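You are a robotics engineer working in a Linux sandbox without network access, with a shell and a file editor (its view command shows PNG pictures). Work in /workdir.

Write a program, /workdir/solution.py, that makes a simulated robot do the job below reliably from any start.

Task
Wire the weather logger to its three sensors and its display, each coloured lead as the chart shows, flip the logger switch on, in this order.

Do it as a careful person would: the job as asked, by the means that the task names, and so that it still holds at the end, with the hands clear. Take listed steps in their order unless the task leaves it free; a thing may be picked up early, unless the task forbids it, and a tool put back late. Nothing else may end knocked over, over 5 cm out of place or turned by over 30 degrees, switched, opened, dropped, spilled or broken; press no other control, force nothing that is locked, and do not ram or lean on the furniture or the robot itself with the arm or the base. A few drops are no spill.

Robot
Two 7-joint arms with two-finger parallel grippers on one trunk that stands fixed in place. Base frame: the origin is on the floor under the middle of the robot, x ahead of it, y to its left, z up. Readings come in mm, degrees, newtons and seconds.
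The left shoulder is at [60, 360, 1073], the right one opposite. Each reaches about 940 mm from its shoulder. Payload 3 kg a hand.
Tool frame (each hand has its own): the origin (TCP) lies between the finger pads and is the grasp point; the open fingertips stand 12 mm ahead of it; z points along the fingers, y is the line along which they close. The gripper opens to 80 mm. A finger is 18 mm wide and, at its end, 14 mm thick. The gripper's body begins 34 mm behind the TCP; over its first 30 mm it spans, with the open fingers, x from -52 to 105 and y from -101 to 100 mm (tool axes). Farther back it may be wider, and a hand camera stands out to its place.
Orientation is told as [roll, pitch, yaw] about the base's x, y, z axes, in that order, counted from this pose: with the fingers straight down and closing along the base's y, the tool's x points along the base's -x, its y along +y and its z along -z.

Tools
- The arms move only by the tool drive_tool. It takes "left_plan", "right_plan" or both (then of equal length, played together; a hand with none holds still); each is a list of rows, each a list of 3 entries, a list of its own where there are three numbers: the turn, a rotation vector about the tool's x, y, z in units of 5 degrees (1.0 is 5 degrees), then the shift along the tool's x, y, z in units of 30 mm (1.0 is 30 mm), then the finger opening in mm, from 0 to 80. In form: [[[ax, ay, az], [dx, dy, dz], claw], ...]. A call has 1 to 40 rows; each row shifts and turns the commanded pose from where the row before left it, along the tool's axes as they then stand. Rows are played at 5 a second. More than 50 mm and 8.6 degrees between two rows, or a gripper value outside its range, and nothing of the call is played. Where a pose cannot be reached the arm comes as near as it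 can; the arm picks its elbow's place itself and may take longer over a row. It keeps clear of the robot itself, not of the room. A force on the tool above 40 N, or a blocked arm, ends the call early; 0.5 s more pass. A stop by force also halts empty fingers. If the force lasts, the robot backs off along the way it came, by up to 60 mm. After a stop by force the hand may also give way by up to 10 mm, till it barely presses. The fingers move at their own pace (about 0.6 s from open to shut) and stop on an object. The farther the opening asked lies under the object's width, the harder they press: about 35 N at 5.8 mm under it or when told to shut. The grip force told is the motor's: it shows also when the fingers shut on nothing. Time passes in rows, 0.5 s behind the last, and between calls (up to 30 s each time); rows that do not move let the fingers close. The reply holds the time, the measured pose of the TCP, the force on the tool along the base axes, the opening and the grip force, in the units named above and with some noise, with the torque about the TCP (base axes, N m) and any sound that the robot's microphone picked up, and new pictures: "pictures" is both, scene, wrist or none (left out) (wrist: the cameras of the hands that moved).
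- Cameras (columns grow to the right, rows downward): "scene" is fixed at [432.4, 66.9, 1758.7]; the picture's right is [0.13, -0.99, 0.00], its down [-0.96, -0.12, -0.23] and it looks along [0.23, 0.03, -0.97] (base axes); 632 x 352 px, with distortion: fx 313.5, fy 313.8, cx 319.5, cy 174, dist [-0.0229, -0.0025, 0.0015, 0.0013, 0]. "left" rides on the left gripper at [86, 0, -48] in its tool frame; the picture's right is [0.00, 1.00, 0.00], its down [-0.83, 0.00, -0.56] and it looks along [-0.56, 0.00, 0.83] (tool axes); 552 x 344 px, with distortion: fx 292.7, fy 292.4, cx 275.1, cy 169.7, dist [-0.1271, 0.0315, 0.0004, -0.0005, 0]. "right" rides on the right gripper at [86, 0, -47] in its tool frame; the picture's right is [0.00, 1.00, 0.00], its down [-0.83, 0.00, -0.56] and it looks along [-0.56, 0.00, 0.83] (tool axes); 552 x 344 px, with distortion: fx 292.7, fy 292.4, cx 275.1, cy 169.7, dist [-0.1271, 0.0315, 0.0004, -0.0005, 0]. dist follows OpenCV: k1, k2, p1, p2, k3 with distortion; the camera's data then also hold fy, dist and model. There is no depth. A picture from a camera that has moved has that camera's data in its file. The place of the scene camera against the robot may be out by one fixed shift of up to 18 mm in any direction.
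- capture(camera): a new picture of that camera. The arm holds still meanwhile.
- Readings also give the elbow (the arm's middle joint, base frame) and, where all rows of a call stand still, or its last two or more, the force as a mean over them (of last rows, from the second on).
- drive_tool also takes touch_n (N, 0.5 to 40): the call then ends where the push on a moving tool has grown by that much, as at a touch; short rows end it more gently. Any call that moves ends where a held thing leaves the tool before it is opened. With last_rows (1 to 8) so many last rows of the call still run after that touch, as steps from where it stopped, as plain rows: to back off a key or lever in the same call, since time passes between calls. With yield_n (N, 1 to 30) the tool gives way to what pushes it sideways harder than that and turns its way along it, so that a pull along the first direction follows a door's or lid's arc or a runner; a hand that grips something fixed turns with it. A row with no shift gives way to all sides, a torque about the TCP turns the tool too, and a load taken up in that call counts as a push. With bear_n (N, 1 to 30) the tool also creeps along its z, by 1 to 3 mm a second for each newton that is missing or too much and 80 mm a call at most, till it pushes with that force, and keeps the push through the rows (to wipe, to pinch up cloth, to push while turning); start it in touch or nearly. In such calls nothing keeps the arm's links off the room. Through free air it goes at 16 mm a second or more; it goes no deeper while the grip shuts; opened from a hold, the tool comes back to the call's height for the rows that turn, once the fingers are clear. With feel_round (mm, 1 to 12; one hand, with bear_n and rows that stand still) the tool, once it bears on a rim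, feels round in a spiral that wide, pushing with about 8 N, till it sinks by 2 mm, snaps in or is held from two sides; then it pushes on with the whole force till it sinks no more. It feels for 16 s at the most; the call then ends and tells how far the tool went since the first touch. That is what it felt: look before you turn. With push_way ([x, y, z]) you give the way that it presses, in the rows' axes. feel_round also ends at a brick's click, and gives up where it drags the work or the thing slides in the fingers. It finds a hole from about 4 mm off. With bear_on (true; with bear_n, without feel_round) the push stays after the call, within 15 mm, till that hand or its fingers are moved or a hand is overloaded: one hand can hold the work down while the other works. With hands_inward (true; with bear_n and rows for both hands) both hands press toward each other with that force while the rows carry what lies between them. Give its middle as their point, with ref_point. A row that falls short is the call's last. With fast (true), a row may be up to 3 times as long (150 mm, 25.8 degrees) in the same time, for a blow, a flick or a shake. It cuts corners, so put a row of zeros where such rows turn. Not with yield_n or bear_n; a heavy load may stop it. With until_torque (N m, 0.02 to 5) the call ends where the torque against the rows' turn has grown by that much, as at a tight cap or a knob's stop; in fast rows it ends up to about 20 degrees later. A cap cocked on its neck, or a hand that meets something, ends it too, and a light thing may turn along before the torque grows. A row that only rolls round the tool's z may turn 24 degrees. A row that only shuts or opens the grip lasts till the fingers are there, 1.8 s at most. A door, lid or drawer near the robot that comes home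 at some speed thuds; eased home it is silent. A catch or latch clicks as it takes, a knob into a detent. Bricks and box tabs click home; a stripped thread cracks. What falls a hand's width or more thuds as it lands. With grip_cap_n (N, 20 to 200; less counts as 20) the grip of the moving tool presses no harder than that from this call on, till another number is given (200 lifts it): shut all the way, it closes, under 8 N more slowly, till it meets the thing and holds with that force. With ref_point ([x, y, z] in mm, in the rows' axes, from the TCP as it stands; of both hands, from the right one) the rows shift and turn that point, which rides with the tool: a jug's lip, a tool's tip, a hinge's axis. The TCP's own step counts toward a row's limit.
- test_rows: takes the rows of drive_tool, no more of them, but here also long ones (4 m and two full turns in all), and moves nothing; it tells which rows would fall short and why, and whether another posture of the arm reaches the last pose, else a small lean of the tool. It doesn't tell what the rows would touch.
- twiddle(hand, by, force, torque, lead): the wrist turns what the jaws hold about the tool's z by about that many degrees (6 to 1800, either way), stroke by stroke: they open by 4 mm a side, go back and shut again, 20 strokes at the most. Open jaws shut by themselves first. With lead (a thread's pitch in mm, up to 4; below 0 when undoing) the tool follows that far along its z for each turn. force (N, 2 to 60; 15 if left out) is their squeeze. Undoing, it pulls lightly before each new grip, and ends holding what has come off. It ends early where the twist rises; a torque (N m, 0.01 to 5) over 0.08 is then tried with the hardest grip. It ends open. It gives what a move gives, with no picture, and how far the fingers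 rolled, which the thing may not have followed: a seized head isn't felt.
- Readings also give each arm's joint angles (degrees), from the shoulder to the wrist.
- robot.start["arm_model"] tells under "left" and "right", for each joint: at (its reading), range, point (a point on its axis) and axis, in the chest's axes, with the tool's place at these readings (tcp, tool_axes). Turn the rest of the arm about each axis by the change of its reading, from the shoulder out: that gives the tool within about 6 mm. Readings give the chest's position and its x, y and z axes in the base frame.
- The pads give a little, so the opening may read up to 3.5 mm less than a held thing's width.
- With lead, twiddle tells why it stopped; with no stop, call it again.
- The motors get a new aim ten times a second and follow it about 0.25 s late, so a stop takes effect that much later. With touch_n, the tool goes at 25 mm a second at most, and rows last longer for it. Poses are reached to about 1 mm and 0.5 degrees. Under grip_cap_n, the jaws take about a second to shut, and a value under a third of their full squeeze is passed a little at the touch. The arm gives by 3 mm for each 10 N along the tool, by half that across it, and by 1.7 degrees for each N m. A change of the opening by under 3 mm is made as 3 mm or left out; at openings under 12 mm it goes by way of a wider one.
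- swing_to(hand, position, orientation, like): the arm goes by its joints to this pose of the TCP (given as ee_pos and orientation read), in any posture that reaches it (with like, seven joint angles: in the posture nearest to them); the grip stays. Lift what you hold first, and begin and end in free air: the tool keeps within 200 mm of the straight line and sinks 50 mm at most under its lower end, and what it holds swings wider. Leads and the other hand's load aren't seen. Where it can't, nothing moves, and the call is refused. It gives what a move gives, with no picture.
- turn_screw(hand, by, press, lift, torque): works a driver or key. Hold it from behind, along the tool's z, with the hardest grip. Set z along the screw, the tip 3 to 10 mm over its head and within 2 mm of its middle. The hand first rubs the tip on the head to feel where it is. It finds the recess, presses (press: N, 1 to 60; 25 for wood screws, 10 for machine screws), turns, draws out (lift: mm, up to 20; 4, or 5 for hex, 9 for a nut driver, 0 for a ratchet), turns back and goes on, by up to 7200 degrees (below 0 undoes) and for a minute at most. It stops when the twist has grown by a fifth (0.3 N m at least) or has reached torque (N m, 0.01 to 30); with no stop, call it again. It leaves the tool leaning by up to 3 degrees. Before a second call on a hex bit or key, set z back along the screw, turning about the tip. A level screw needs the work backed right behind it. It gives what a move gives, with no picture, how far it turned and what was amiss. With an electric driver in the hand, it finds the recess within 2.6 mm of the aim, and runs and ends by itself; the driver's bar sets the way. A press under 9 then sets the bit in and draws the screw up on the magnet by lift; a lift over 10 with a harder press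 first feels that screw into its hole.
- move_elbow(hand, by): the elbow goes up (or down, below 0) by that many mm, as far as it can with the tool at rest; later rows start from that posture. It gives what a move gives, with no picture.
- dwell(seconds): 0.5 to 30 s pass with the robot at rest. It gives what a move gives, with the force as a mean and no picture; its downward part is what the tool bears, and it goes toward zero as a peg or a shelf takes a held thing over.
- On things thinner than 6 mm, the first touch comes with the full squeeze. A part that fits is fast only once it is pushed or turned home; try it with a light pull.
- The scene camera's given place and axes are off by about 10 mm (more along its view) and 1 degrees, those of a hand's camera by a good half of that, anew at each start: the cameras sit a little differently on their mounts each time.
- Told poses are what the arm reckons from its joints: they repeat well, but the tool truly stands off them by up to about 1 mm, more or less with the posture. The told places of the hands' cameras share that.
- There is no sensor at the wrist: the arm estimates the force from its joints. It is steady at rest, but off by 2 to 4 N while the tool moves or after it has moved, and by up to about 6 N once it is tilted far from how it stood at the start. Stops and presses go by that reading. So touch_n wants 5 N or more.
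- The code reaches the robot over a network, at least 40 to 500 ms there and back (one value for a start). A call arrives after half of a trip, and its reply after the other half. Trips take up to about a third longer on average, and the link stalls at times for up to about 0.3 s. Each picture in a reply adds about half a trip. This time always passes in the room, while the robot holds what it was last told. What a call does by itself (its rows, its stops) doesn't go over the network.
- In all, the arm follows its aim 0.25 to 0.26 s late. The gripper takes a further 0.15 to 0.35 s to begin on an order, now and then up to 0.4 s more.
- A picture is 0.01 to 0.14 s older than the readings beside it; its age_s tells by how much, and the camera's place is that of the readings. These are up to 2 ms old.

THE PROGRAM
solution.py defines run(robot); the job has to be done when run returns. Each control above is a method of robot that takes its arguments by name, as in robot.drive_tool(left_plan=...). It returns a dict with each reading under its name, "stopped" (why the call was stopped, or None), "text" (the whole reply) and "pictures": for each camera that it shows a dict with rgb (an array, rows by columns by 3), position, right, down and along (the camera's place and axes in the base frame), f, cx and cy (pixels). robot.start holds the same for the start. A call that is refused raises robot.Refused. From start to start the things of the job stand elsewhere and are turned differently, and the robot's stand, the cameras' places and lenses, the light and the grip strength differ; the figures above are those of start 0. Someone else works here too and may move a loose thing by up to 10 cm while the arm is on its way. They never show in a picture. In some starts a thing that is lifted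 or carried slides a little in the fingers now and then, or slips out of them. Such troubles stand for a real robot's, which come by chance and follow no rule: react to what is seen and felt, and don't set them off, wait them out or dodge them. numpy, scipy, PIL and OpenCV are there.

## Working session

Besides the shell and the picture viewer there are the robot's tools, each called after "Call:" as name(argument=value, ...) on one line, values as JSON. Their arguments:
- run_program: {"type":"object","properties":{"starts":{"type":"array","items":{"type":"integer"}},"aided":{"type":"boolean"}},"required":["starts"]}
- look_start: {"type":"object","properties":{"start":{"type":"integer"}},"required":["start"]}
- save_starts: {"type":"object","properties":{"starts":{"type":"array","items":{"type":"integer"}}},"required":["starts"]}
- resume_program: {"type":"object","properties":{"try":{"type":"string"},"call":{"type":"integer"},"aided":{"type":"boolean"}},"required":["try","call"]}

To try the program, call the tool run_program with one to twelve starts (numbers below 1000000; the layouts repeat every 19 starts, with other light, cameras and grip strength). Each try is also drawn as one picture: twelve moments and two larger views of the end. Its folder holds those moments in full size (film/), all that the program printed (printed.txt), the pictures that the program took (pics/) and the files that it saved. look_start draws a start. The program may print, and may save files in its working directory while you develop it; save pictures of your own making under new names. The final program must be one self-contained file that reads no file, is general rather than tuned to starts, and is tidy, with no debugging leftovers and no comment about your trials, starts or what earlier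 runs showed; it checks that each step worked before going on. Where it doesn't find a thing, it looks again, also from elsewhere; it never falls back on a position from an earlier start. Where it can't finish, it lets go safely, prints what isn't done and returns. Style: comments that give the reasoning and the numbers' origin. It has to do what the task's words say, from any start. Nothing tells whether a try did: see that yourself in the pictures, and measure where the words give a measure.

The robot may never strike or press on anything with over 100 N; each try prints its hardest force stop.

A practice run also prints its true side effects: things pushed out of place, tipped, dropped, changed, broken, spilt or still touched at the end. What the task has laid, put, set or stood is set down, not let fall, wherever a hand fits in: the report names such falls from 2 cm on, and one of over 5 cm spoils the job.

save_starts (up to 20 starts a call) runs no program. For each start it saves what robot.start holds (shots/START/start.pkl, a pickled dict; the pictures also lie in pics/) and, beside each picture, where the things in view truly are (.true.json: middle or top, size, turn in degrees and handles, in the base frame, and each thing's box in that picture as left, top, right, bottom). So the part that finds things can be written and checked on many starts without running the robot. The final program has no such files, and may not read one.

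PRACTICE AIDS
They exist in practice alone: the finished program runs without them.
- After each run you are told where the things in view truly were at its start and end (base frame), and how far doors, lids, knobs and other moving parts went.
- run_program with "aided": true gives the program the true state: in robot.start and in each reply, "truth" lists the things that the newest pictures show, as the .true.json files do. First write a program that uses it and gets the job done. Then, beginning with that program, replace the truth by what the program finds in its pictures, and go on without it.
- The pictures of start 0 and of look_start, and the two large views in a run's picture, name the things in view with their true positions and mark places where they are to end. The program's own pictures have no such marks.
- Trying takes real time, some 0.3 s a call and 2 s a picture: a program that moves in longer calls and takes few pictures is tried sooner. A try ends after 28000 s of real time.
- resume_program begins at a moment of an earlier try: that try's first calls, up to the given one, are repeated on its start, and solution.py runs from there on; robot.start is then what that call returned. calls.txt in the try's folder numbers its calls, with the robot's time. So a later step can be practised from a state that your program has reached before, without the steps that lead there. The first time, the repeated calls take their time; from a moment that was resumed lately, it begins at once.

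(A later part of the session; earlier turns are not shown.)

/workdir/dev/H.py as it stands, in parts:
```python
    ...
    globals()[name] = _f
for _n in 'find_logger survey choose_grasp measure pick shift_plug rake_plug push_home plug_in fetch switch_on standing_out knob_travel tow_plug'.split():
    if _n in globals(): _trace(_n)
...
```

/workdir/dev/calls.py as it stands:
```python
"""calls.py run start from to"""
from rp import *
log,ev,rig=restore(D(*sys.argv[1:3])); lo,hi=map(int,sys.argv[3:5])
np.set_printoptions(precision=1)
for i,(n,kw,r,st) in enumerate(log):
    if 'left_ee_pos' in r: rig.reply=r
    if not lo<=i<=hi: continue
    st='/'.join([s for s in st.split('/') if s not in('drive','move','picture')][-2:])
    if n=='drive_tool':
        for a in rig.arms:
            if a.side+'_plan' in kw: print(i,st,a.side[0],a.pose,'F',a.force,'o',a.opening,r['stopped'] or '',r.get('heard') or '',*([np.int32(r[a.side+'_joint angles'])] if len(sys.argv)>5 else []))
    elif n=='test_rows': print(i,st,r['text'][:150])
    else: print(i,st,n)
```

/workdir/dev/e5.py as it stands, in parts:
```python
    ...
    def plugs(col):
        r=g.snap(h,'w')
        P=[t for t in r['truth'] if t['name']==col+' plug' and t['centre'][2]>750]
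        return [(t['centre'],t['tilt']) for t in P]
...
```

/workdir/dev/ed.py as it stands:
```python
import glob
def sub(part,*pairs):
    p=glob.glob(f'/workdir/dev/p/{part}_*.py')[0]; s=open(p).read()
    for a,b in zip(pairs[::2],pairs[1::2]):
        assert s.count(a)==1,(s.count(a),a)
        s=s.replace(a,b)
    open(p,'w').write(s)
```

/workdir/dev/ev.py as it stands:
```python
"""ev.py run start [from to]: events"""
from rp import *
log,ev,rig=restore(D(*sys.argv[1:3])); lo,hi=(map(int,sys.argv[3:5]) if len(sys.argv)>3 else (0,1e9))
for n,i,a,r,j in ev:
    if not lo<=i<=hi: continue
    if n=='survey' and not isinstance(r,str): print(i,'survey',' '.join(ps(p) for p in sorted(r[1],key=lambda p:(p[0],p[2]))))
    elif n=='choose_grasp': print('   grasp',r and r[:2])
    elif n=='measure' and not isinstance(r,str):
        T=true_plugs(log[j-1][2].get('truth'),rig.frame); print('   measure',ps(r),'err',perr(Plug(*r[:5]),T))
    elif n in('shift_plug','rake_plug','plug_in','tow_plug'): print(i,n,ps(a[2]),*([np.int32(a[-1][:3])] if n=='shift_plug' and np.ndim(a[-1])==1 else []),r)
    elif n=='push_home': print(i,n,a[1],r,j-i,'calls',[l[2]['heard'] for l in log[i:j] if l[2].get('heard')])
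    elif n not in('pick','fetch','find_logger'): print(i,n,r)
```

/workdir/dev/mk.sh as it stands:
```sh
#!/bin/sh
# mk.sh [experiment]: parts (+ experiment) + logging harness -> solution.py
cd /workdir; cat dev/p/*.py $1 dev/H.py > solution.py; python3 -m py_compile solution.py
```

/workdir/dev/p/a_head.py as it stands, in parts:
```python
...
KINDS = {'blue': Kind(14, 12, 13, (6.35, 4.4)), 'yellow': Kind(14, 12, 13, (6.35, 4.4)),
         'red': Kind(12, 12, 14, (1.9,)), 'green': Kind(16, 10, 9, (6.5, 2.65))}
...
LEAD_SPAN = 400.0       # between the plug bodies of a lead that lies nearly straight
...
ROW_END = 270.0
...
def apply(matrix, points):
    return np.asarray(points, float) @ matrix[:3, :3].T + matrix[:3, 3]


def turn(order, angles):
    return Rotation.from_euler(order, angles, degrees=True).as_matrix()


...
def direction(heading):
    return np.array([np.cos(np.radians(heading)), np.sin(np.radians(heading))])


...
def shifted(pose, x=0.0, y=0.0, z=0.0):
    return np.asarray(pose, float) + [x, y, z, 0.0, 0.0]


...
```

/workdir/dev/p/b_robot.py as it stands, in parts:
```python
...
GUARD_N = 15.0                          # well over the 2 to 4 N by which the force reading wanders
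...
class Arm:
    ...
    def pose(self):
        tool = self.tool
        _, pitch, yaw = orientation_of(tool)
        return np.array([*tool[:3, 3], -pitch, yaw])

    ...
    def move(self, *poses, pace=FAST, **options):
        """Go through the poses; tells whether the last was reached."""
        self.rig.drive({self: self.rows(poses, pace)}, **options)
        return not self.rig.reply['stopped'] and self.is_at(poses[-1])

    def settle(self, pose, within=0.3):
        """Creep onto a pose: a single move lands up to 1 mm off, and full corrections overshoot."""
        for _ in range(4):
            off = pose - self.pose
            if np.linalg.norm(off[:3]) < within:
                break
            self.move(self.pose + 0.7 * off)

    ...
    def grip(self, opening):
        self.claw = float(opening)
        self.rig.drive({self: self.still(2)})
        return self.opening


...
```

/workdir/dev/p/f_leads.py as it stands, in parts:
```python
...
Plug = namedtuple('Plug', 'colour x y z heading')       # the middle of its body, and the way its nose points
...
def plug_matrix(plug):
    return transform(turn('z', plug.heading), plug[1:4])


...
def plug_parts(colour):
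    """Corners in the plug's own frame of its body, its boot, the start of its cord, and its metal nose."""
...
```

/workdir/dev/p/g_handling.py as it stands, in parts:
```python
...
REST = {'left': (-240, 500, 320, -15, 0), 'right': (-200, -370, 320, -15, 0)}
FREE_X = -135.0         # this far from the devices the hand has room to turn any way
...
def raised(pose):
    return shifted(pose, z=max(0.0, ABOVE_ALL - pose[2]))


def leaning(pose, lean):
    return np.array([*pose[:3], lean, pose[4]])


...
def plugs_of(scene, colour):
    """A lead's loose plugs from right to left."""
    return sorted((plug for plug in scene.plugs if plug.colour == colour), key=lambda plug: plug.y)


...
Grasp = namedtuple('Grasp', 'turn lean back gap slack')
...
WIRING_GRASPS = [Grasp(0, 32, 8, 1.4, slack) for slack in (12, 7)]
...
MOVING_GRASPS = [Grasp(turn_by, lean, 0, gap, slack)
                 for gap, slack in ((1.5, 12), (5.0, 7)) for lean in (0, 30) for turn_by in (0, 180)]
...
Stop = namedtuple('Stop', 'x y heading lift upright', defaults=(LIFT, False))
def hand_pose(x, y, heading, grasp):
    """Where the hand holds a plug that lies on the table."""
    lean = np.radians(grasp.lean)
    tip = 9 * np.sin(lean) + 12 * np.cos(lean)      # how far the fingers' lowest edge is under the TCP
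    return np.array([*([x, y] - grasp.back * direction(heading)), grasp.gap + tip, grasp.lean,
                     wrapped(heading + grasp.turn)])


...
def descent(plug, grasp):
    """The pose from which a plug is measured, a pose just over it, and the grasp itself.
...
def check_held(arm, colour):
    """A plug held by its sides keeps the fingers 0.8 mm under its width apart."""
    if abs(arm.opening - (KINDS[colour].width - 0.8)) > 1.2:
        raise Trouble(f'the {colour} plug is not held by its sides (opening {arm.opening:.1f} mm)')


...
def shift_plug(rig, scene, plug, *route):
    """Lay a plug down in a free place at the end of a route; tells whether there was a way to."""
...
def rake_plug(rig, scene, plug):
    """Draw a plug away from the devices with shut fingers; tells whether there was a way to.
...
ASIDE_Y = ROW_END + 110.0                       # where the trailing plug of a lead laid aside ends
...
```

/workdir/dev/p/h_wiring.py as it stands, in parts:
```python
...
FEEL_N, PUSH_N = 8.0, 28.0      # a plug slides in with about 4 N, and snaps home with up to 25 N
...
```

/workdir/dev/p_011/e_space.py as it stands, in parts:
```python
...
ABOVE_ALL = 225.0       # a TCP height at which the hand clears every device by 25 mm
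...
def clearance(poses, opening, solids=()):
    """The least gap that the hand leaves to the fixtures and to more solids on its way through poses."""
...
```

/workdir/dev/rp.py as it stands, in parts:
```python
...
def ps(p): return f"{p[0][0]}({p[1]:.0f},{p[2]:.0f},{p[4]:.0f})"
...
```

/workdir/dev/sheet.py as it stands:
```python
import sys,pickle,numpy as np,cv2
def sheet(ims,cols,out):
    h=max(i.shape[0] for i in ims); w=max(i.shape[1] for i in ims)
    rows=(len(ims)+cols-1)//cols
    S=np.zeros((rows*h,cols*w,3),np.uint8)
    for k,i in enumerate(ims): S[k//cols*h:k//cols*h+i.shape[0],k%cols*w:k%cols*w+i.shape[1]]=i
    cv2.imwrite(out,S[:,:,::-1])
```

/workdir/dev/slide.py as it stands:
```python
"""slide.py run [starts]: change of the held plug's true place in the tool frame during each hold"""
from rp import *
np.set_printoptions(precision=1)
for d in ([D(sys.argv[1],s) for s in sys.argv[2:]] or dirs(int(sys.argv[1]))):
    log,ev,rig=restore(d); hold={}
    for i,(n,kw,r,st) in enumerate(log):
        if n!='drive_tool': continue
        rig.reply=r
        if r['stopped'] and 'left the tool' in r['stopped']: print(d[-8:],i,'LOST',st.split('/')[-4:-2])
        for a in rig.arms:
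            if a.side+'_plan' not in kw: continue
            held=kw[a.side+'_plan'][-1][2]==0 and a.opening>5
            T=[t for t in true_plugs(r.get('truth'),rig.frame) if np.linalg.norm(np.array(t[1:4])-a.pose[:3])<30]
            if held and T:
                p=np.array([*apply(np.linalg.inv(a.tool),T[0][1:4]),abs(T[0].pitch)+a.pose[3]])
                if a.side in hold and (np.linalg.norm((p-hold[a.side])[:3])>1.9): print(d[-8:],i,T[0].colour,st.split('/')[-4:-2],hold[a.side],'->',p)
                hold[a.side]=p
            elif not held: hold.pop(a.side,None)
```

Call:
run_program(starts=[38,40,42,44,48,49,53], aided=true)

```text
start 38: the program ran to its end; ended at 934 s after 432 calls; force stops 0; side effects: none; picture: runs/013_start38/film.png
truly, at the start (base frame, mm): blue lead middle [505.0, 144.0, 733.0]; blue plug middle [516.0, 347.0, 736.0], turned -2.0 degrees; blue plug middle [497.0, -60.0, 736.0], turned 178.0 degrees; red lead middle [529.0, 67.0, 733.0]; red plug middle [498.0, 269.0, 736.0], turned 14.0 degrees; red plug middle [549.0, -137.0, 736.0], turned -173.0 degrees; yellow lead middle [598.0, 55.0, 733.0]; yellow plug middle [601.0, 259.0, 736.0], turned -1.0 degrees; yellow plug middle [594.0, -148.0, 736.0], turned 179.0 degrees; green lead middle [654.0, 171.0, 733.0]; green plug middle [678.0, 371.0, 735.0], turned -7.0 degrees; green plug middle [629.0, -29.0, 735.0], turned 173.0 degrees; logger switch middle [727.0, 40.0, 815.0], slid to 0.0 (shut 0.0, open 22.0)
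truly, at the end (base frame, mm): blue lead middle [451.0, 764.0, 734.0]; blue plug middle [404.0, 960.0, 736.0], turned 13.0 degrees; blue plug middle [467.0, 566.0, 736.0], turned 172.0 degrees; red lead middle [478.0, 662.0, 734.0]; red plug middle [483.0, 866.0, 736.0], turned -1.0 degrees; red plug middle [472.0, 458.0, 736.0], turned 178.0 degrees; yellow lead middle [553.0, 663.0, 733.0]; yellow plug middle [551.0, 866.0, 736.0], turned 0.0 degrees; yellow plug middle [559.0, 460.0, 736.0], turned -178.0 degrees; green lead middle [492.0, 214.0, 733.0]; green plug middle [652.0, 337.0, 735.0], turned -49.0 degrees; green plug middle [330.0, 96.0, 735.0], turned 128.0 degrees; logger switch middle [727.0, 40.0, 815.0], slid to 0.0 (shut 0.0, open 22.0)
truly, parts that move: logger switch slides from 0 (shut) to 22 (open) mm: 0 at the start, 0 to 0 on the way, 0 at the end
Setback: no way to move the leads in front of the devices
Setback: no way to move the leads in front of the devices
Setback: no way to move the leads in front of the devices
Setback: no way to move the leads in front of the devices
Setback: no way to move the leads in front of the devices
Setback: no way to move the leads in front of the devices
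Setback: no way to move the leads in front of the devices
Setback: no way to move the leads in front of the devices
Setback: no way to move the leads in front of the devices
Setback: no way to move the leads in front of the devices
Setback: no way to move the leads in front of the devices
Setback: no way to move the leads in front of the devices
Setback: no way to move the leads in front of the devices
Setback: no way to move the leads in front of the devices
Not done: the leads could not be laid aside. 0 of 8 plugs are home, and the logger is not on.

start 40: the program ran to its end; ended at 1063 s after 522 calls; force stops 0; side effects: none; picture: runs/013_start40/film.png
truly, at the start (base frame, mm): blue lead middle [446.0, 10.0, 733.0]; blue plug middle [479.0, 211.0, 736.0], turned -9.0 degrees; blue plug middle [413.0, -191.0, 736.0], turned 171.0 degrees; red lead middle [550.0, 120.0, 733.0]; red plug middle [598.0, 318.0, 736.0], turned -18.0 degrees; red plug middle [504.0, -79.0, 736.0], turned 167.0 degrees; yellow lead middle [601.0, 147.0, 733.0]; yellow plug middle [638.0, 346.0, 736.0], turned -10.0 degrees; yellow plug middle [561.0, -51.0, 736.0], turned 173.0 degrees; green lead middle [595.0, 43.0, 734.0]; green plug middle [587.0, 242.0, 735.0], turned -4.0 degrees; green plug middle [585.0, -157.0, 735.0], turned 171.0 degrees; logger switch middle [677.0, -10.0, 815.0], slid to 0.0 (shut 0.0, open 22.0)
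truly, at the end (base frame, mm): blue lead middle [532.0, 146.0, 752.0]; blue plug middle [638.0, 182.0, 775.0], turned -90.0 degrees; blue plug middle [638.0, 107.0, 775.0], turned -89.0 degrees; red lead middle [534.0, -76.0, 752.0]; red plug middle [639.0, -43.0, 775.0], turned -90.0 degrees; red plug middle [639.0, -118.0, 775.0], turned -90.0 degrees; yellow lead middle [541.0, 159.0, 757.0]; yellow plug middle [638.0, 264.0, 774.0], turned -90.0 degrees; yellow plug middle [638.0, 57.0, 775.0], turned -90.0 degrees; green lead middle [542.0, -103.0, 758.0]; green plug middle [636.0, 7.0, 775.0], turned -90.0 degrees; green plug middle [637.0, -200.0, 775.0], turned -90.0 degrees; logger switch middle [677.0, -32.0, 815.0], slid to 22.0 (shut 0.0, open 22.0)
truly, parts that move: logger switch slides from 0 (shut) to 22 (open) mm: 0 at the start, 0 to 22 on the way, 22 at the end
Done: all eight plugs are home and the logger is on.

start 42: the program ran to its end; ended at 970 s after 469 calls; force stops 0; side effects: none; picture: runs/013_start42/film.png
truly, at the start (base frame, mm): blue lead middle [523.0, -38.0, 733.0]; blue plug middle [565.0, 161.0, 736.0], turned -12.0 degrees; blue plug middle [481.0, -237.0, 736.0], turned 168.0 degrees; red lead middle [615.0, -22.0, 733.0]; red plug middle [611.0, 182.0, 736.0], turned 1.0 degrees; red plug middle [618.0, -226.0, 736.0], turned -179.0 degrees; yellow lead middle [667.0, 75.0, 733.0]; yellow plug middle [692.0, 277.0, 736.0], turned -7.0 degrees; yellow plug middle [642.0, -127.0, 736.0], turned 173.0 degrees; green lead middle [688.0, -15.0, 733.0]; green plug middle [690.0, 186.0, 735.0], turned -1.0 degrees; green plug middle [684.0, -217.0, 735.0], turned 179.0 degrees; logger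 switch middle [777.0, -60.0, 815.0], slid to 0.0 (shut 0.0, open 22.0)
truly, at the end (base frame, mm): blue lead middle [632.0, 96.0, 753.0]; blue plug middle [738.0, 132.0, 775.0], turned -90.0 degrees; blue plug middle [738.0, 57.0, 775.0], turned -90.0 degrees; red lead middle [634.0, -126.0, 752.0]; red plug middle [739.0, -93.0, 775.0], turned -90.0 degrees; red plug middle [739.0, -168.0, 775.0], turned -90.0 degrees; yellow lead middle [642.0, 105.0, 758.0]; yellow plug middle [738.0, 214.0, 775.0], turned -90.0 degrees; yellow plug middle [738.0, 7.0, 775.0], turned -90.0 degrees; green lead middle [642.0, -152.0, 757.0]; green plug middle [736.0, -42.0, 775.0], turned -90.0 degrees; green plug middle [737.0, -250.0, 775.0], turned -90.0 degrees; logger switch middle [777.0, -82.0, 815.0], slid to 22.0 (shut 0.0, open 22.0)
truly, parts that move: logger switch slides from 0 (shut) to 22 (open) mm: 0 at the start, 0 to 22 on the way, 22 at the end
Done: all eight plugs are home and the logger is on.

start 44: the program ran to its end; ended at 988 s after 486 calls; force stops 0; side effects: none; picture: runs/013_start44/film.png
truly, at the start (base frame, mm): blue lead middle [452.0, -60.0, 733.0]; blue plug middle [476.0, 142.0, 736.0], turned -7.0 degrees; blue plug middle [428.0, -262.0, 736.0], turned 173.0 degrees; red lead middle [529.0, -103.0, 733.0]; red plug middle [513.0, 99.0, 736.0], turned 1.0 degrees; red plug middle [542.0, -305.0, 736.0], turned -179.0 degrees; yellow lead middle [569.0, -12.0, 734.0]; yellow plug middle [557.0, 191.0, 736.0], turned -1.0 degrees; yellow plug middle [603.0, -212.0, 736.0], turned -166.0 degrees; green lead middle [587.0, -84.0, 733.0]; green plug middle [588.0, 117.0, 735.0], turned 0.0 degrees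; green plug middle [585.0, -286.0, 735.0], turned 180.0 degrees; logger switch middle [677.0, -110.0, 815.0], slid to 0.0 (shut 0.0, open 22.0)
truly, at the end (base frame, mm): blue lead middle [532.0, 46.0, 753.0]; blue plug middle [638.0, 82.0, 775.0], turned -90.0 degrees; blue plug middle [638.0, 7.0, 775.0], turned -90.0 degrees; red lead middle [534.0, -176.0, 752.0]; red plug middle [639.0, -143.0, 775.0], turned -90.0 degrees; red plug middle [639.0, -218.0, 775.0], turned -90.0 degrees; yellow lead middle [542.0, 55.0, 758.0]; yellow plug middle [638.0, 164.0, 775.0], turned -90.0 degrees; yellow plug middle [638.0, -43.0, 775.0], turned -89.0 degrees; green lead middle [543.0, -204.0, 758.0]; green plug middle [637.0, -93.0, 775.0], turned -90.0 degrees; green plug middle [637.0, -300.0, 775.0], turned -90.0 degrees; logger switch middle [677.0, -132.0, 815.0], slid to 22.0 (shut 0.0, open 22.0)
truly, parts that move: logger switch slides from 0 (shut) to 22 (open) mm: 0 at the start, 0 to 22 on the way, 22 at the end
Setback: the hand was stopped while carrying the green plug
Done: all eight plugs are home and the logger is on.

start 48: the program ran to its end; ended at 1008 s after 474 calls; force stops 0; side effects: none; picture: runs/013_start48/film.png
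truly, at the start (base frame, mm): blue lead middle [433.0, 24.0, 733.0]; blue plug middle [428.0, 227.0, 736.0], turned 1.0 degrees; blue plug middle [438.0, -179.0, 736.0], turned -179.0 degrees; red lead middle [514.0, -3.0, 733.0]; red plug middle [525.0, 201.0, 736.0], turned -3.0 degrees; red plug middle [502.0, -206.0, 736.0], turned 177.0 degrees; yellow lead middle [588.0, 56.0, 733.0]; yellow plug middle [570.0, 258.0, 736.0], turned 5.0 degrees; yellow plug middle [606.0, -147.0, 736.0], turned -175.0 degrees; green lead middle [621.0, 136.0, 733.0]; green plug middle [638.0, 336.0, 735.0], turned -7.0 degrees; green plug middle [609.0, -65.0, 735.0], turned 176.0 degrees; logger switch middle [677.0, -10.0, 815.0], slid to 0.0 (shut 0.0, open 22.0)
truly, at the end (base frame, mm): blue lead middle [532.0, 146.0, 753.0]; blue plug middle [638.0, 182.0, 775.0], turned -90.0 degrees; blue plug middle [638.0, 107.0, 775.0], turned -90.0 degrees; red lead middle [534.0, -77.0, 752.0]; red plug middle [639.0, -43.0, 775.0], turned -90.0 degrees; red plug middle [639.0, -118.0, 775.0], turned -90.0 degrees; yellow lead middle [542.0, 156.0, 758.0]; yellow plug middle [638.0, 264.0, 775.0], turned -90.0 degrees; yellow plug middle [638.0, 57.0, 775.0], turned -90.0 degrees; green lead middle [543.0, -103.0, 758.0]; green plug middle [636.0, 7.0, 775.0], turned -90.0 degrees; green plug middle [637.0, -200.0, 775.0], turned -90.0 degrees; logger switch middle [677.0, -32.0, 815.0], slid to 22.0 (shut 0.0, open 22.0)
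truly, parts that move: logger switch slides from 0 (shut) to 22 (open) mm: 0 at the start, 0 to 22 on the way, 22 at the end
Done: all eight plugs are home and the logger is on.

start 49: the program ran to its end; ended at 1283 s after 612 calls; force stops 0; side effects: none; picture: runs/013_start49/film.png
truly, at the start (base frame, mm): blue lead middle [450.0, 0.0, 733.0]; blue plug middle [437.0, 203.0, 736.0], turned 4.0 degrees; blue plug middle [463.0, -203.0, 736.0], turned -176.0 degrees; red lead middle [515.0, -4.0, 733.0]; red plug middle [493.0, 198.0, 736.0], turned 6.0 degrees; red plug middle [537.0, -207.0, 736.0], turned -174.0 degrees; yellow lead middle [633.0, 130.0, 736.0]; yellow plug middle [640.0, 334.0, 736.0], turned 0.0 degrees; yellow plug middle [635.0, -73.0, 736.0], turned -175.0 degrees; green lead middle [613.0, 33.0, 734.0]; green plug middle [601.0, 232.0, 735.0], turned 1.0 degrees; green plug middle [605.0, -167.0, 735.0], turned 171.0 degrees; logger switch middle [677.0, -10.0, 815.0], slid to 0.0 (shut 0.0, open 22.0)
truly, at the end (base frame, mm): blue lead middle [532.0, 151.0, 752.0]; blue plug middle [638.0, 182.0, 775.0], turned -91.0 degrees; blue plug middle [638.0, 107.0, 775.0], turned -90.0 degrees; red lead middle [534.0, -77.0, 752.0]; red plug middle [639.0, -43.0, 775.0], turned -90.0 degrees; red plug middle [639.0, -118.0, 775.0], turned -90.0 degrees; yellow lead middle [544.0, 166.0, 755.0]; yellow plug middle [638.0, 264.0, 775.0], turned -90.0 degrees; yellow plug middle [638.0, 57.0, 775.0], turned -90.0 degrees; green lead middle [542.0, -104.0, 758.0]; green plug middle [636.0, 7.0, 775.0], turned -90.0 degrees; green plug middle [636.0, -200.0, 775.0], turned -90.0 degrees; logger switch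 middle [677.0, -32.0, 815.0], slid to 22.0 (shut 0.0, open 22.0)
truly, parts that move: logger switch slides from 0 (shut) to 22 (open) mm: 0 at the start, 0 to 22 on the way, 22 at the end
Setback: the yellow plug did not go into its socket
Setback: the yellow plug is not held by its sides (opening 0.0 mm)
Setback: the hand was stopped while carrying the green plug
Done: all eight plugs are home and the logger is on.

start 53: the program ran to its end; ended at 1044 s after 496 calls; force stops 0; side effects: none; picture: runs/013_start53/film.png
truly, at the start (base frame, mm): blue lead middle [450.0, 40.0, 733.0]; blue plug middle [478.0, 242.0, 736.0], turned -8.0 degrees; blue plug middle [423.0, -161.0, 736.0], turned 172.0 degrees; red lead middle [526.0, 92.0, 733.0]; red plug middle [547.0, 295.0, 736.0], turned -6.0 degrees; red plug middle [505.0, -111.0, 736.0], turned 174.0 degrees; yellow lead middle [623.0, 158.0, 734.0]; yellow plug middle [634.0, 361.0, 736.0], turned -5.0 degrees; yellow plug middle [614.0, -45.0, 736.0], turned 177.0 degrees; green lead middle [601.0, 73.0, 733.0]; green plug middle [604.0, 274.0, 735.0], turned -1.0 degrees; green plug middle [596.0, -129.0, 735.0], turned 179.0 degrees; logger switch middle [677.0, -10.0, 815.0], slid to 0.0 (shut 0.0, open 22.0)
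truly, at the end (base frame, mm): blue lead middle [532.0, 146.0, 752.0]; blue plug middle [638.0, 182.0, 775.0], turned -90.0 degrees; blue plug middle [638.0, 107.0, 775.0], turned -90.0 degrees; red lead middle [534.0, -77.0, 752.0]; red plug middle [639.0, -43.0, 775.0], turned -90.0 degrees; red plug middle [639.0, -118.0, 775.0], turned -90.0 degrees; yellow lead middle [541.0, 160.0, 757.0]; yellow plug middle [638.0, 264.0, 775.0], turned -90.0 degrees; yellow plug middle [638.0, 57.0, 775.0], turned -90.0 degrees; green lead middle [542.0, -104.0, 758.0]; green plug middle [636.0, 7.0, 775.0], turned -90.0 degrees; green plug middle [636.0, -200.0, 775.0], turned -90.0 degrees; logger switch middle [677.0, -32.0, 815.0], slid to 22.0 (shut 0.0, open 22.0)
truly, parts that move: logger switch slides from 0 (shut) to 22 (open) mm: 0 at the start, 0 to 22 on the way, 22 at the end
Done: all eight plugs are home and the logger is on.
```

```bash
cd /workdir; cat > dev/e.sh <<'E'
#!/bin/sh
# e.sh run start [lo hi]: short events
python3 /workdir/dev/ev.py "$@" 2>&1 | grep -v '^   grasp\|measure [a-z](\| False$' | uniq -f1 | cut -c1-170
E
sh dev/e.sh 13 38 0 215; echo; sh dev/e.sh 13 44 | grep -B2 -A3 EXC; echo; sh dev/e.sh 13 49 | grep -v 'standing\|push_home.*snap' | sed -n '5,60p'; python3 dev/slide.py 13 | grep -v 'plug_in.*3[12]\.[0-9 ]\]$'; for s in 40 42 44 48 49 53; do python3 dev/ev.py 13 $s | grep 'standing\|knob' | awk '{printf "%s ",$3}'; echo; done
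```

```text
45 survey b(-202,-141,-91) b(-184,262,87) g(-70,-112,-95) g(-20,287,83) r(-151,-217,-82) r(-202,183,103) y(-106,-228,-92) y(-101,173,90)
50 shift_plug b(-184,262,87) [-290  780   90] True
64 survey b(-288,377,-102) b(-288,777,91) g(-70,-114,-95) g(-19,287,83) r(-238,145,-83) r(-234,532,58) y(-106,-229,-91) y(-100,172,88)
69 shift_plug r(-234,532,58) [-220  780   90] True
82 survey b(-233,484,-99) b(-297,875,102) g(-70,-112,-96) g(-20,287,83) r(-227,376,-93) r(-218,779,88) y(-105,-228,-91) y(-101,172,89)
100 rake_plug y(-101,172,89) True
107 survey b(-233,484,-98) b(-297,874,102) g(-70,-112,-96) g(-20,287,82) r(-228,376,-94) r(-218,779,88) y(-105,-228,-91) y(-141,169,103)
124 shift_plug y(-141,169,103) [-150  780   90] True
137 survey b(-233,484,-98) b(-298,874,102) g(-71,-113,-96) g(-20,286,83) r(-228,376,-93) r(-219,779,88) y(-141,378,-89) y(-150,781,90)
154 rake_plug g(-71,-113,-96) True
161 survey b(-233,484,-99) b(-298,874,102) g(-135,-92,-125) g(-20,287,83) r(-228,376,-93) r(-219,779,88) y(-141,379,-89) y(-150,780,90)
179 tow_plug g(-20,287,83) True
179 shift_plug g(-135,-92,-125) [-370   12 -141] True
194 survey b(-233,484,-98) b(-298,875,102) g(-370,12,-143) g(-46,252,40) r(-228,376,-93) r(-218,779,89) y(-141,379,-89) y(-150,780,89)
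211 survey b(-233,484,-99) b(-298,874,102) g(-370,12,-144) g(-46,252,41) r(-228,376,-93) r(-219,779,89) y(-141,378,-89) y(-150,780,89)

366 standing_out -0.75
368 survey g(-81,456,-90) g(-74,862,88)
375 shift_plug g(-81,456,-90) [-270 -142  -50] EXC the hand was stopped while carrying the green plug
392 survey g(-266,-145,-59) g(-274,243,81)
397 plug_in g(-266,-145,-59) True
411 push_home green None 7 calls ['snap']

83 survey b(-276,378,-85) b(-293,780,90) g(-43,-201,-97) g(-48,200,90) r(-203,378,-86) r(-219,780,89) y(-14,-103,-84) y(-9,299,89)
88 rake_plug g(-48,200,90) True
95 survey b(-275,378,-85) b(-292,780,90) g(-42,-201,-98) g(-124,171,136) r(-202,378,-86) r(-219,780,89) y(-12,-104,-84) y(-9,298,90)
100 shift_plug g(-124,171,136) [-150  780   90] True
114 survey b(-275,377,-85) b(-292,780,89) g(-162,380,-116) g(-151,778,90) r(-202,377,-86) r(-219,779,89) y(-119,254,-79) y(16,388,-50)
125 tow_plug y(16,388,-50) True
125 shift_plug y(-119,254,-79) [-324   49 -135] True
140 survey b(-275,378,-85) b(-292,780,89) g(-259,165,-141) g(-143,538,84) r(-202,377,-86) r(-219,780,89) y(-322,49,-133) y(-70,353,35)
145 shift_plug g(-143,538,84) [-150  780   90] True
158 survey b(-275,378,-85) b(-292,779,89) g(-195,378,-115) g(-151,778,90) r(-199,426,-65) r(-218,819,79) y(-259,183,-110) y(-48,418,-22)
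163 shift_plug y(-48,418,-22) [-80 780  90] True
176 survey b(-275,378,-85) b(-292,780,89) g(-172,371,-98) g(-151,774,89) r(-199,436,-58) r(-218,825,79) y(-181,400,-101) y(-83,775,98)
181 survey b(-276,378,-85) b(-292,780,89) g(-172,370,-98) g(-151,773,89) r(-198,436,-58) r(-218,825,78) y(-181,400,-102) y(-83,775,99)
190 shift_plug r(-198,436,-58) [-270  -60  -50] True
203 survey b(-275,378,-85) b(-292,780,90) g(-170,371,-97) g(-150,774,88) r(-271,-64,-61) r(-266,326,79) y(-181,397,-97) y(-84,773,99)
208 plug_in r(-271,-64,-61) True
233 survey b(-276,378,-85) b(-293,780,89) g(-170,371,-97) g(-151,774,88) r(-274,122,118) y(-182,397,-97) y(-84,772,99)
238 plug_in r(-274,122,118) True
264 survey b(-275,378,-86) b(-292,780,89) g(-170,371,-96) g(-150,774,89) y(-182,397,-98) y(-84,773,100)
269 plug_in b(-275,378,-86) True
294 survey b(-278,347,119) g(-170,371,-97) g(-151,774,89) y(-182,397,-98) y(-84,772,99)
299 plug_in b(-278,347,119) True
324 survey g(-169,371,-97) g(-150,774,89) y(-181,397,-98) y(-83,773,99)
329 tow_plug g(-169,371,-97) True
329 shift_plug g(-150,774,89) [-146  850   87] True
341 survey g(-162,447,-92) g(-147,850,87) y(-182,398,-99) y(-84,772,101)
346 plug_in y(-182,398,-99) EXC the yellow plug did not go into its socket
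362 push_home yellow EXC the yellow plug did not go into its socket 42 calls []
411 survey g(-218,376,-106) g(-153,774,84) y(-111,23,-0) y(-212,292,92)
416 plug_in y(-111,23,-0) True
443 survey g(-218,375,-106) g(-152,774,84) y(-213,293,111)
448 plug_in y(-213,293,111) EXC the yellow plug is not held by its sides (opening 0.0 mm)
464 survey g(-219,376,-106) g(-153,774,84) y(-212,279,110)
469 plug_in y(-212,279,110) True
497 survey g(-218,375,-106) g(-153,774,84)
506 shift_plug g(-218,375,-106) [-270 -141  -50] EXC the hand was stopped while carrying the green plug
520 survey g(-268,-145,-60) g(-257,240,78)
525 plug_in g(-268,-145,-60) True
549 survey g(-270,41,118)
554 plug_in g(-270,41,118) True
601 switch_on None
601 knob_travel -0.13
610 knob_travel 21.78
_start44 126 yellow ['shift_plug', 'carry'] [ 0.3 -1.   7.7  0.2] -> [-0.7  1.1 29.7 -0.1]
_start44 127 green ['shift_plug', 'carry'] [-0.7  1.1 29.7 -0.1] -> [ 0.4 -0.1  7.9 -0.2]
_start49 359 yellow ['plug_in', 'carry'] [-2.5 -0.2 13.7 29. ] -> [-3.8  0.2 12.2 22. ]
_start49 460 LOST ['plug_in', 'carry']
1.5 0.75 -0.25 -0.25 0.25 0.75 0.5 -0.0 0.5 -1.25 -0.0 0.75 -0.0 0.5 1.25 0.5 -0.51 21.65 
1.5 -0.0 -0.0 -1.0 0.5 0.75 0.75 -0.25 0.25 -0.25 -0.0 0.75 0.25 0.25 0.75 -0.25 -0.71 21.71 
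0.25 -0.25 -2.25 -2.75 -1.5 -0.75 -0.25 -0.75 -0.75 -1.75 -1.25 -0.0 -0.5 -0.5 0.5 0.25 -0.18 21.61 
1.0 -0.25 -0.75 -1.0 0.5 0.75 -0.25 -0.25 1.75 0.75 1.25 1.0 -0.25 -0.0 0.5 0.25 -0.43 21.69 
-0.0 -1.25 -0.0 0.25 0.75 1.25 -0.0 -0.75 1.25 0.25 0.75 1.25 -0.0 -0.25 0.25 -0.0 -0.13 21.78 
0.75 -0.25 0.25 0.5 -0.25 -0.5 0.75 -0.5 -0.25 -0.75 -0.5 -0.0 -0.0 -0.0 0.25 0.5 -0.75 21.46 
```

```bash
cd /workdir; python3 dev/calls.py 13 38 153 156 | cut -c1-200;  python3 dev/calls.py 13 44 384 388 j| cut -c1-250; python3 - <<'E'
import sys; sys.path.insert(0,'dev')
from rp import *
for p in [Plug('green',-20,287,5,83),Plug('green',-20,286,5,83),Plug('green',-22,278,5,90),Plug('green',-26,270,5,90),Plug('green',-12,290,5,85)]:
    print(ps(p),end=' ')
    for g in [Grasp(180,30,0,1.5,12),Grasp(180,30,0,5,7),Grasp(180,33,-7,1.5,7),Grasp(180,33,-10,1.5,7)]:
        d=descent(p,g); o=16+g.slack; print(g[1:3],[float(round(clearance([q],o),1)) for q in d],round(clearance([np.array(REST['left'],float),raised(d[0]),d[0]],o),1),end=' | ')
    print()
E
```

```text
153 survey/rest r [-201.4 -370.5  321.6  -15.1   -0.3] F [ 0.1  0.6 -0.3] o 49.9  
154 way_in/reaches every row is in reach
155 rake_plug/travel r [ -84.7 -112.   100.4    0.1   -0.2] F [-1.5 -0.6 -2.5] o 0.0  
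156 measure/look capture
384 attempt/put_down l [-267.2 -142.6   13.9    0.1  -49.4] F [ 1.   1.3 -0.9] o 15.1   [ 72  48 -12  99  16  34   1]
385 put_down/grip l [-267.2 -142.6   14.     0.1  -49.4] F [ 1.   1.4 -0.9] o 24.1   [ 72  48 -12  99  16  34   1]
386 attempt/put_down l [-267.1 -142.5   43.7    0.1  -49.4] F [ 1.   0.6 -1.6] o 24.1   [ 72  44 -13 100  15  36   1]
387 wire_lead/attempt l [-266.4 -142.5  225.5    0.2  -49.4] F [ 0.2  0.7 -2. ] o 24.1   [ 75  26 -17 101   9  53   5]
388 attempt/rest l [-236.8  499.7  321.3  -15.1   -0.3] F [ 0.1  0.7 -0.8] o 24.1   [ 41 -33 -46 142 -23  80  11]
g(-20,287,83) (30, 0) [3.4, 3.9, 3.9] 0.0 | (30, 0) [3.4, 4.2, 4.2] 0.0 | (33, -7) [9.4, 10.9, 10.9] 5.7 | (33, -10) [11.3, 13.8, 13.8] 8.0 | 
g(-20,286,83) (30, 0) [2.4, 2.9, 2.9] 0.0 | (30, 0) [2.4, 3.2, 3.2] 0.0 | (33, -7) [8.6, 9.9, 9.9] 4.9 | (33, -10) [10.6, 12.8, 12.8] 7.2 | 
g(-22,278,90) (30, 0) [0.0, 0.0, 0.0] 0.0 | (30, 0) [0.0, 0.0, 0.0] 0.0 | (33, -7) [4.8, 4.9, 4.9] 1.4 | (33, -10) [6.8, 7.9, 7.9] 3.8 | 
g(-26,270,90) (30, 0) [0.0, 0.0, 0.0] 0.0 | (30, 0) [0.0, 0.0, 0.0] 0.0 | (33, -7) [3.3, 0.5, 0.5] 0.0 | (33, -10) [4.9, 0.5, 0.5] 0.4 | 
g(-12,290,85) (30, 0) [0.0, 7.8, 7.3] 0.0 | (30, 0) [0.0, 8.0, 8.0] 0.0 | (33, -7) [6.8, 14.7, 13.9] 5.1 | (33, -10) [9.1, 17.7, 16.4] 7.8 | 
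```

```bash
cd /workdir; python3 dev/calls.py 13 44 381 383 j| cut -c1-290;  python3 dev/calls.py 13 49 510 512 j| cut -c1-290; cd dev; python3 - <<'E'
from ed import sub
sub('g',"""def raised(pose):
    return shifted(pose, z=max(0.0, ABOVE_ALL - pose[2]))
""","""def raised(pose, height=ABOVE_ALL):
    \"\"\"A pose higher up and a little backward, as the sensors' heads overhang.\"\"\"
    rise = max(0.0, height - pose[2])
    return shifted(pose, *-0.15 * rise * direction(pose[4]), rise)
""",
"""    return [leaning(shifted(pose, z=80), 0 if grasp in WIRING_GRASPS else grasp.lean), shifted(pose, z=25), pose]
""","""    upright = grasp in WIRING_GRASPS or grasp.lean == 0
    return [leaning(shifted(pose, z=80), 0) if upright else raised(pose, 95), shifted(pose, z=25), pose]
""",
"""                 for gap, slack in ((1.5, 12), (5.0, 7)) for lean in (0, 30) for turn_by in (0, 180)]
""","""                 for gap, slack in ((1.5, 12), (5.0, 7)) for lean in (0, 30) for turn_by in (0, 180)]
# Last come holds at either end of the body, for a plug whose other end is hemmed in.
MOVING_GRASPS += [Grasp(turn_by, lean, back, 1.5, 7) for turn_by, lean in ((0, 0), (180, 33)) for back in (-9, 9)]
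""",
"""# Lean, distance behind the plug and height of the shut fingertips; the last passes over a screw tab.
RAKES = ((10, 21, 4.0), (24, 19, 4.0), (33, 15, 4.0), (33, 14, 6.6))""",
"""# Lean, distance beyond the plug and height of the shut fingertips; the last passes over a screw tab.
RAKES = ((10, 13, 4.0), (24, 11, 4.0), (33, 7, 4.0), (33, 6, 6.6))""",
"""def rake_way(plug, lean, behind, gap):
    \"\"\"Poses to look at a plug, to come down behind it, and to draw it out.\"\"\"
    start = hand_pose(plug.x + behind, plug.y, 0, Grasp(0, lean, 0, gap, 0))
""","""def rake_way(plug, lean, beyond, gap):
    \"\"\"Poses to look at a plug, to come down behind it, and to draw it out.\"\"\"
    body, *_, nose = plug_parts(plug.colour)
    far_side = apply(plug_matrix(plug), body + nose)[:, 0].max()
    start = hand_pose(far_side + beyond, plug.y, 0, Grasp(0, lean, 0, gap, 0))
""",
"if plug.x < FREE_X + 10 or abs(abs(plug.heading) - 90) > 45:","if plug.x < FREE_X + 10:",
"""    middle = np.median(scene.cords[colour][:, 1])
    for left in [plug for plug in plugs_of(scene, colour) if plug.y > middle][-1:]:
        past_the_row = Stop(min(left.x, lane), max(left.y, ASIDE_Y), 90)
        if any(shift_plug(rig, scene, left, past_the_row, Stop(lane, ASIDE_Y + LEAD_SPAN + more, 90))
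               for more in (0, -40, 45)):
            return True
        # By the row's end only a hand that leans to the left fits, and it doesn't reach the lane's end.
        if ROW_END < left.y < ASIDE_Y and shift_plug(rig, scene, left, Stop(left.x, ASIDE_Y + 30, 90)):
            return True
        return rake_plug(rig, scene, left)
    return False
""","""    plugs, middle = plugs_of(scene, colour), np.median(scene.cords[colour][:, 1])
    if not plugs or plugs[-1].y < middle:
        return False
    right, left = plugs[0], plugs[-1]
    # The right plug would follow its cord and hook a lead that crosses it, unless it starts farther out.
    if right.y < middle and right.x > lane + 30 and is_crossed(scene, colour):
        if shift_plug(rig, scene, right, Stop(lane, right.y + 30, -110)) or rake_plug(rig, scene, right):
            return True
    past_the_row = Stop(min(left.x, lane), max(left.y, ASIDE_Y), left.heading)
    if any(shift_plug(rig, scene, left, past_the_row, Stop(lane, ASIDE_Y + LEAD_SPAN + more, 90))
           for more in (0, -40, 45)):
        return True
    # By the row's end only a hand that leans to the left fits, and it doesn't reach the lane's end.
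    if ROW_END < left.y < ASIDE_Y + 20 and shift_plug(rig, scene, left, Stop(left.x, ASIDE_Y + 50, left.heading)):
        return True
    return rake_plug(rig, scene, left)
""",
"""def lay_aside(""","""def is_crossed(scene, colour):
    \"\"\"Whether another lead touches this one in front of the devices.\"\"\"
    own = scene.cords[colour]
    return (KDTree(other_cords(scene, colour)).query(own[own[:, 1] < ROW_END])[0] < 2.5).any()


def lay_aside(""",
"""    cords = np.concatenate([cells for colour, cells in scene.cords.items() if colour != plug.colour])
    along, across, _ = np.abs((cords - poses[-1][:3]) @ turn('z', plug.heading)).T
""","""    along, across, _ = np.abs((other_cords(scene, plug.colour) - poses[-1][:3]) @ turn('z', plug.heading)).T
""",
"""def solids_round(""","""def other_cords(scene, colour):
    return np.concatenate([cells for other, cells in scene.cords.items() if other != colour])


def solids_round(""")
sub('a',"from scipy.spatial.transform","from scipy.spatial import KDTree\nfrom scipy.spatial.transform")
sub('h',"HOME_GAP = 2.0                  # seated plugs measure 0.7 mm at most; the catch begins 3 to 4 mm out","HOME_GAP = 2.5                  # seated plugs measure up to 1.8 mm; the catch begins 3 to 4 mm out")
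E
sed -i "s/knob_travel tow_plug/knob_travel tow_plug is_crossed/" H.py; cd ..; sh dev/mk.sh
```

```text
381 shift_plug/carry l [-82.2 456.   35.4   0.1 -90.6] F [ 0.   0.8 -1.5] o 15.1   [ -2  28   0 133   1  17 -94]
382 shift_plug/carry l [-269.4  395.8   35.8   -0.1  -90.1] F [ 0.   1.8 -1. ] o 15.1   [  6  14   0 166   0  -1 -84]
383 shift_plug/carry l [-266.9 -142.5   34.6   -0.   -49.9] F [ 1.2  0.5 -0.6] o 15.1   [ 73  45 -13 100  15  36   1]
510 shift_plug/pick l [-218.1  376.1   14.1   -0.1 -107.1] F [-0.4  0.1  0.9] o 28.9   [   5   23   -5  154   36    3 -142]
511 pick/grip l [-218.1  376.1   14.1   -0.1 -107.1] F [-0.4  0.2  0.9] o 15.0   [   5   23   -5  154   36    3 -142]
512 shift_plug/carry l [-218.5  375.3   35.5   -0.  -106.1] F [ 1.2  0.4 -0.5] o 15.0   [  11   18  -11  156   33    6 -138]
```

```bash
cd /workdir/dev; python3 - <<'E'
from ed import sub
sub('g',"        if not arrived:\n","        if not arrived and not arm.move(pose, touch_n=GUARD_N):\n")
E
cat > F.py <<'E'


# ======== dev fault injection
_carry, _push, _run0 = carry, push_home, run
_budget = [6]
def _drop(arm, colour, what):
    _budget[0] -= 1
    print('INJECT', what, colour, np.int32(arm.pose).tolist(), 'call', len(LOG.log))
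    arm.grip(arm.opening + 8); arm.move(shifted(arm.pose, x=-3, z=22)); arm.grip(0); check_held(arm, colour)
def carry(arm, colour, way, **o):
    if _budget[0] and RNG.random() < (0.08 if o else 0.22):
        k = RNG.integers(2, len(way)) if len(way) > 2 else 1
        _carry(arm, colour, [*way[:k], way[k - 1] + RNG.random() * (way[k] - way[k - 1])], **o)
        _drop(arm, colour, 'carry')
    _carry(arm, colour, way, **o)
def push_home(arm, colour, mouth):
    r = RNG.random()
    if _budget[0] and r < 0.2:
        arm.move(shifted(mouth, -4)); _drop(arm, colour, 'mouth')
    if _budget[0] and r < 0.35:
        b = shifted(mouth, -4); arm.move(b); arm.settle(b); arm.move(shifted(arm.pose, x=10), pace=1.0, touch_n=FEEL_N)
        if r < 0.28: arm.move(shifted(arm.pose, x=KINDS[colour].nose / 3), pace=1.0, touch_n=12)
        _drop(arm, colour, 'half in')
    _push(arm, colour, mouth)
def run(robot):
    global RNG
    RNG = np.random.default_rng(int(robot.start['pictures']['scene']['rgb'].sum()))
    _run0(robot)
E
cd ..; sh dev/mk.sh dev/F.py
```

```text
(no output)
```

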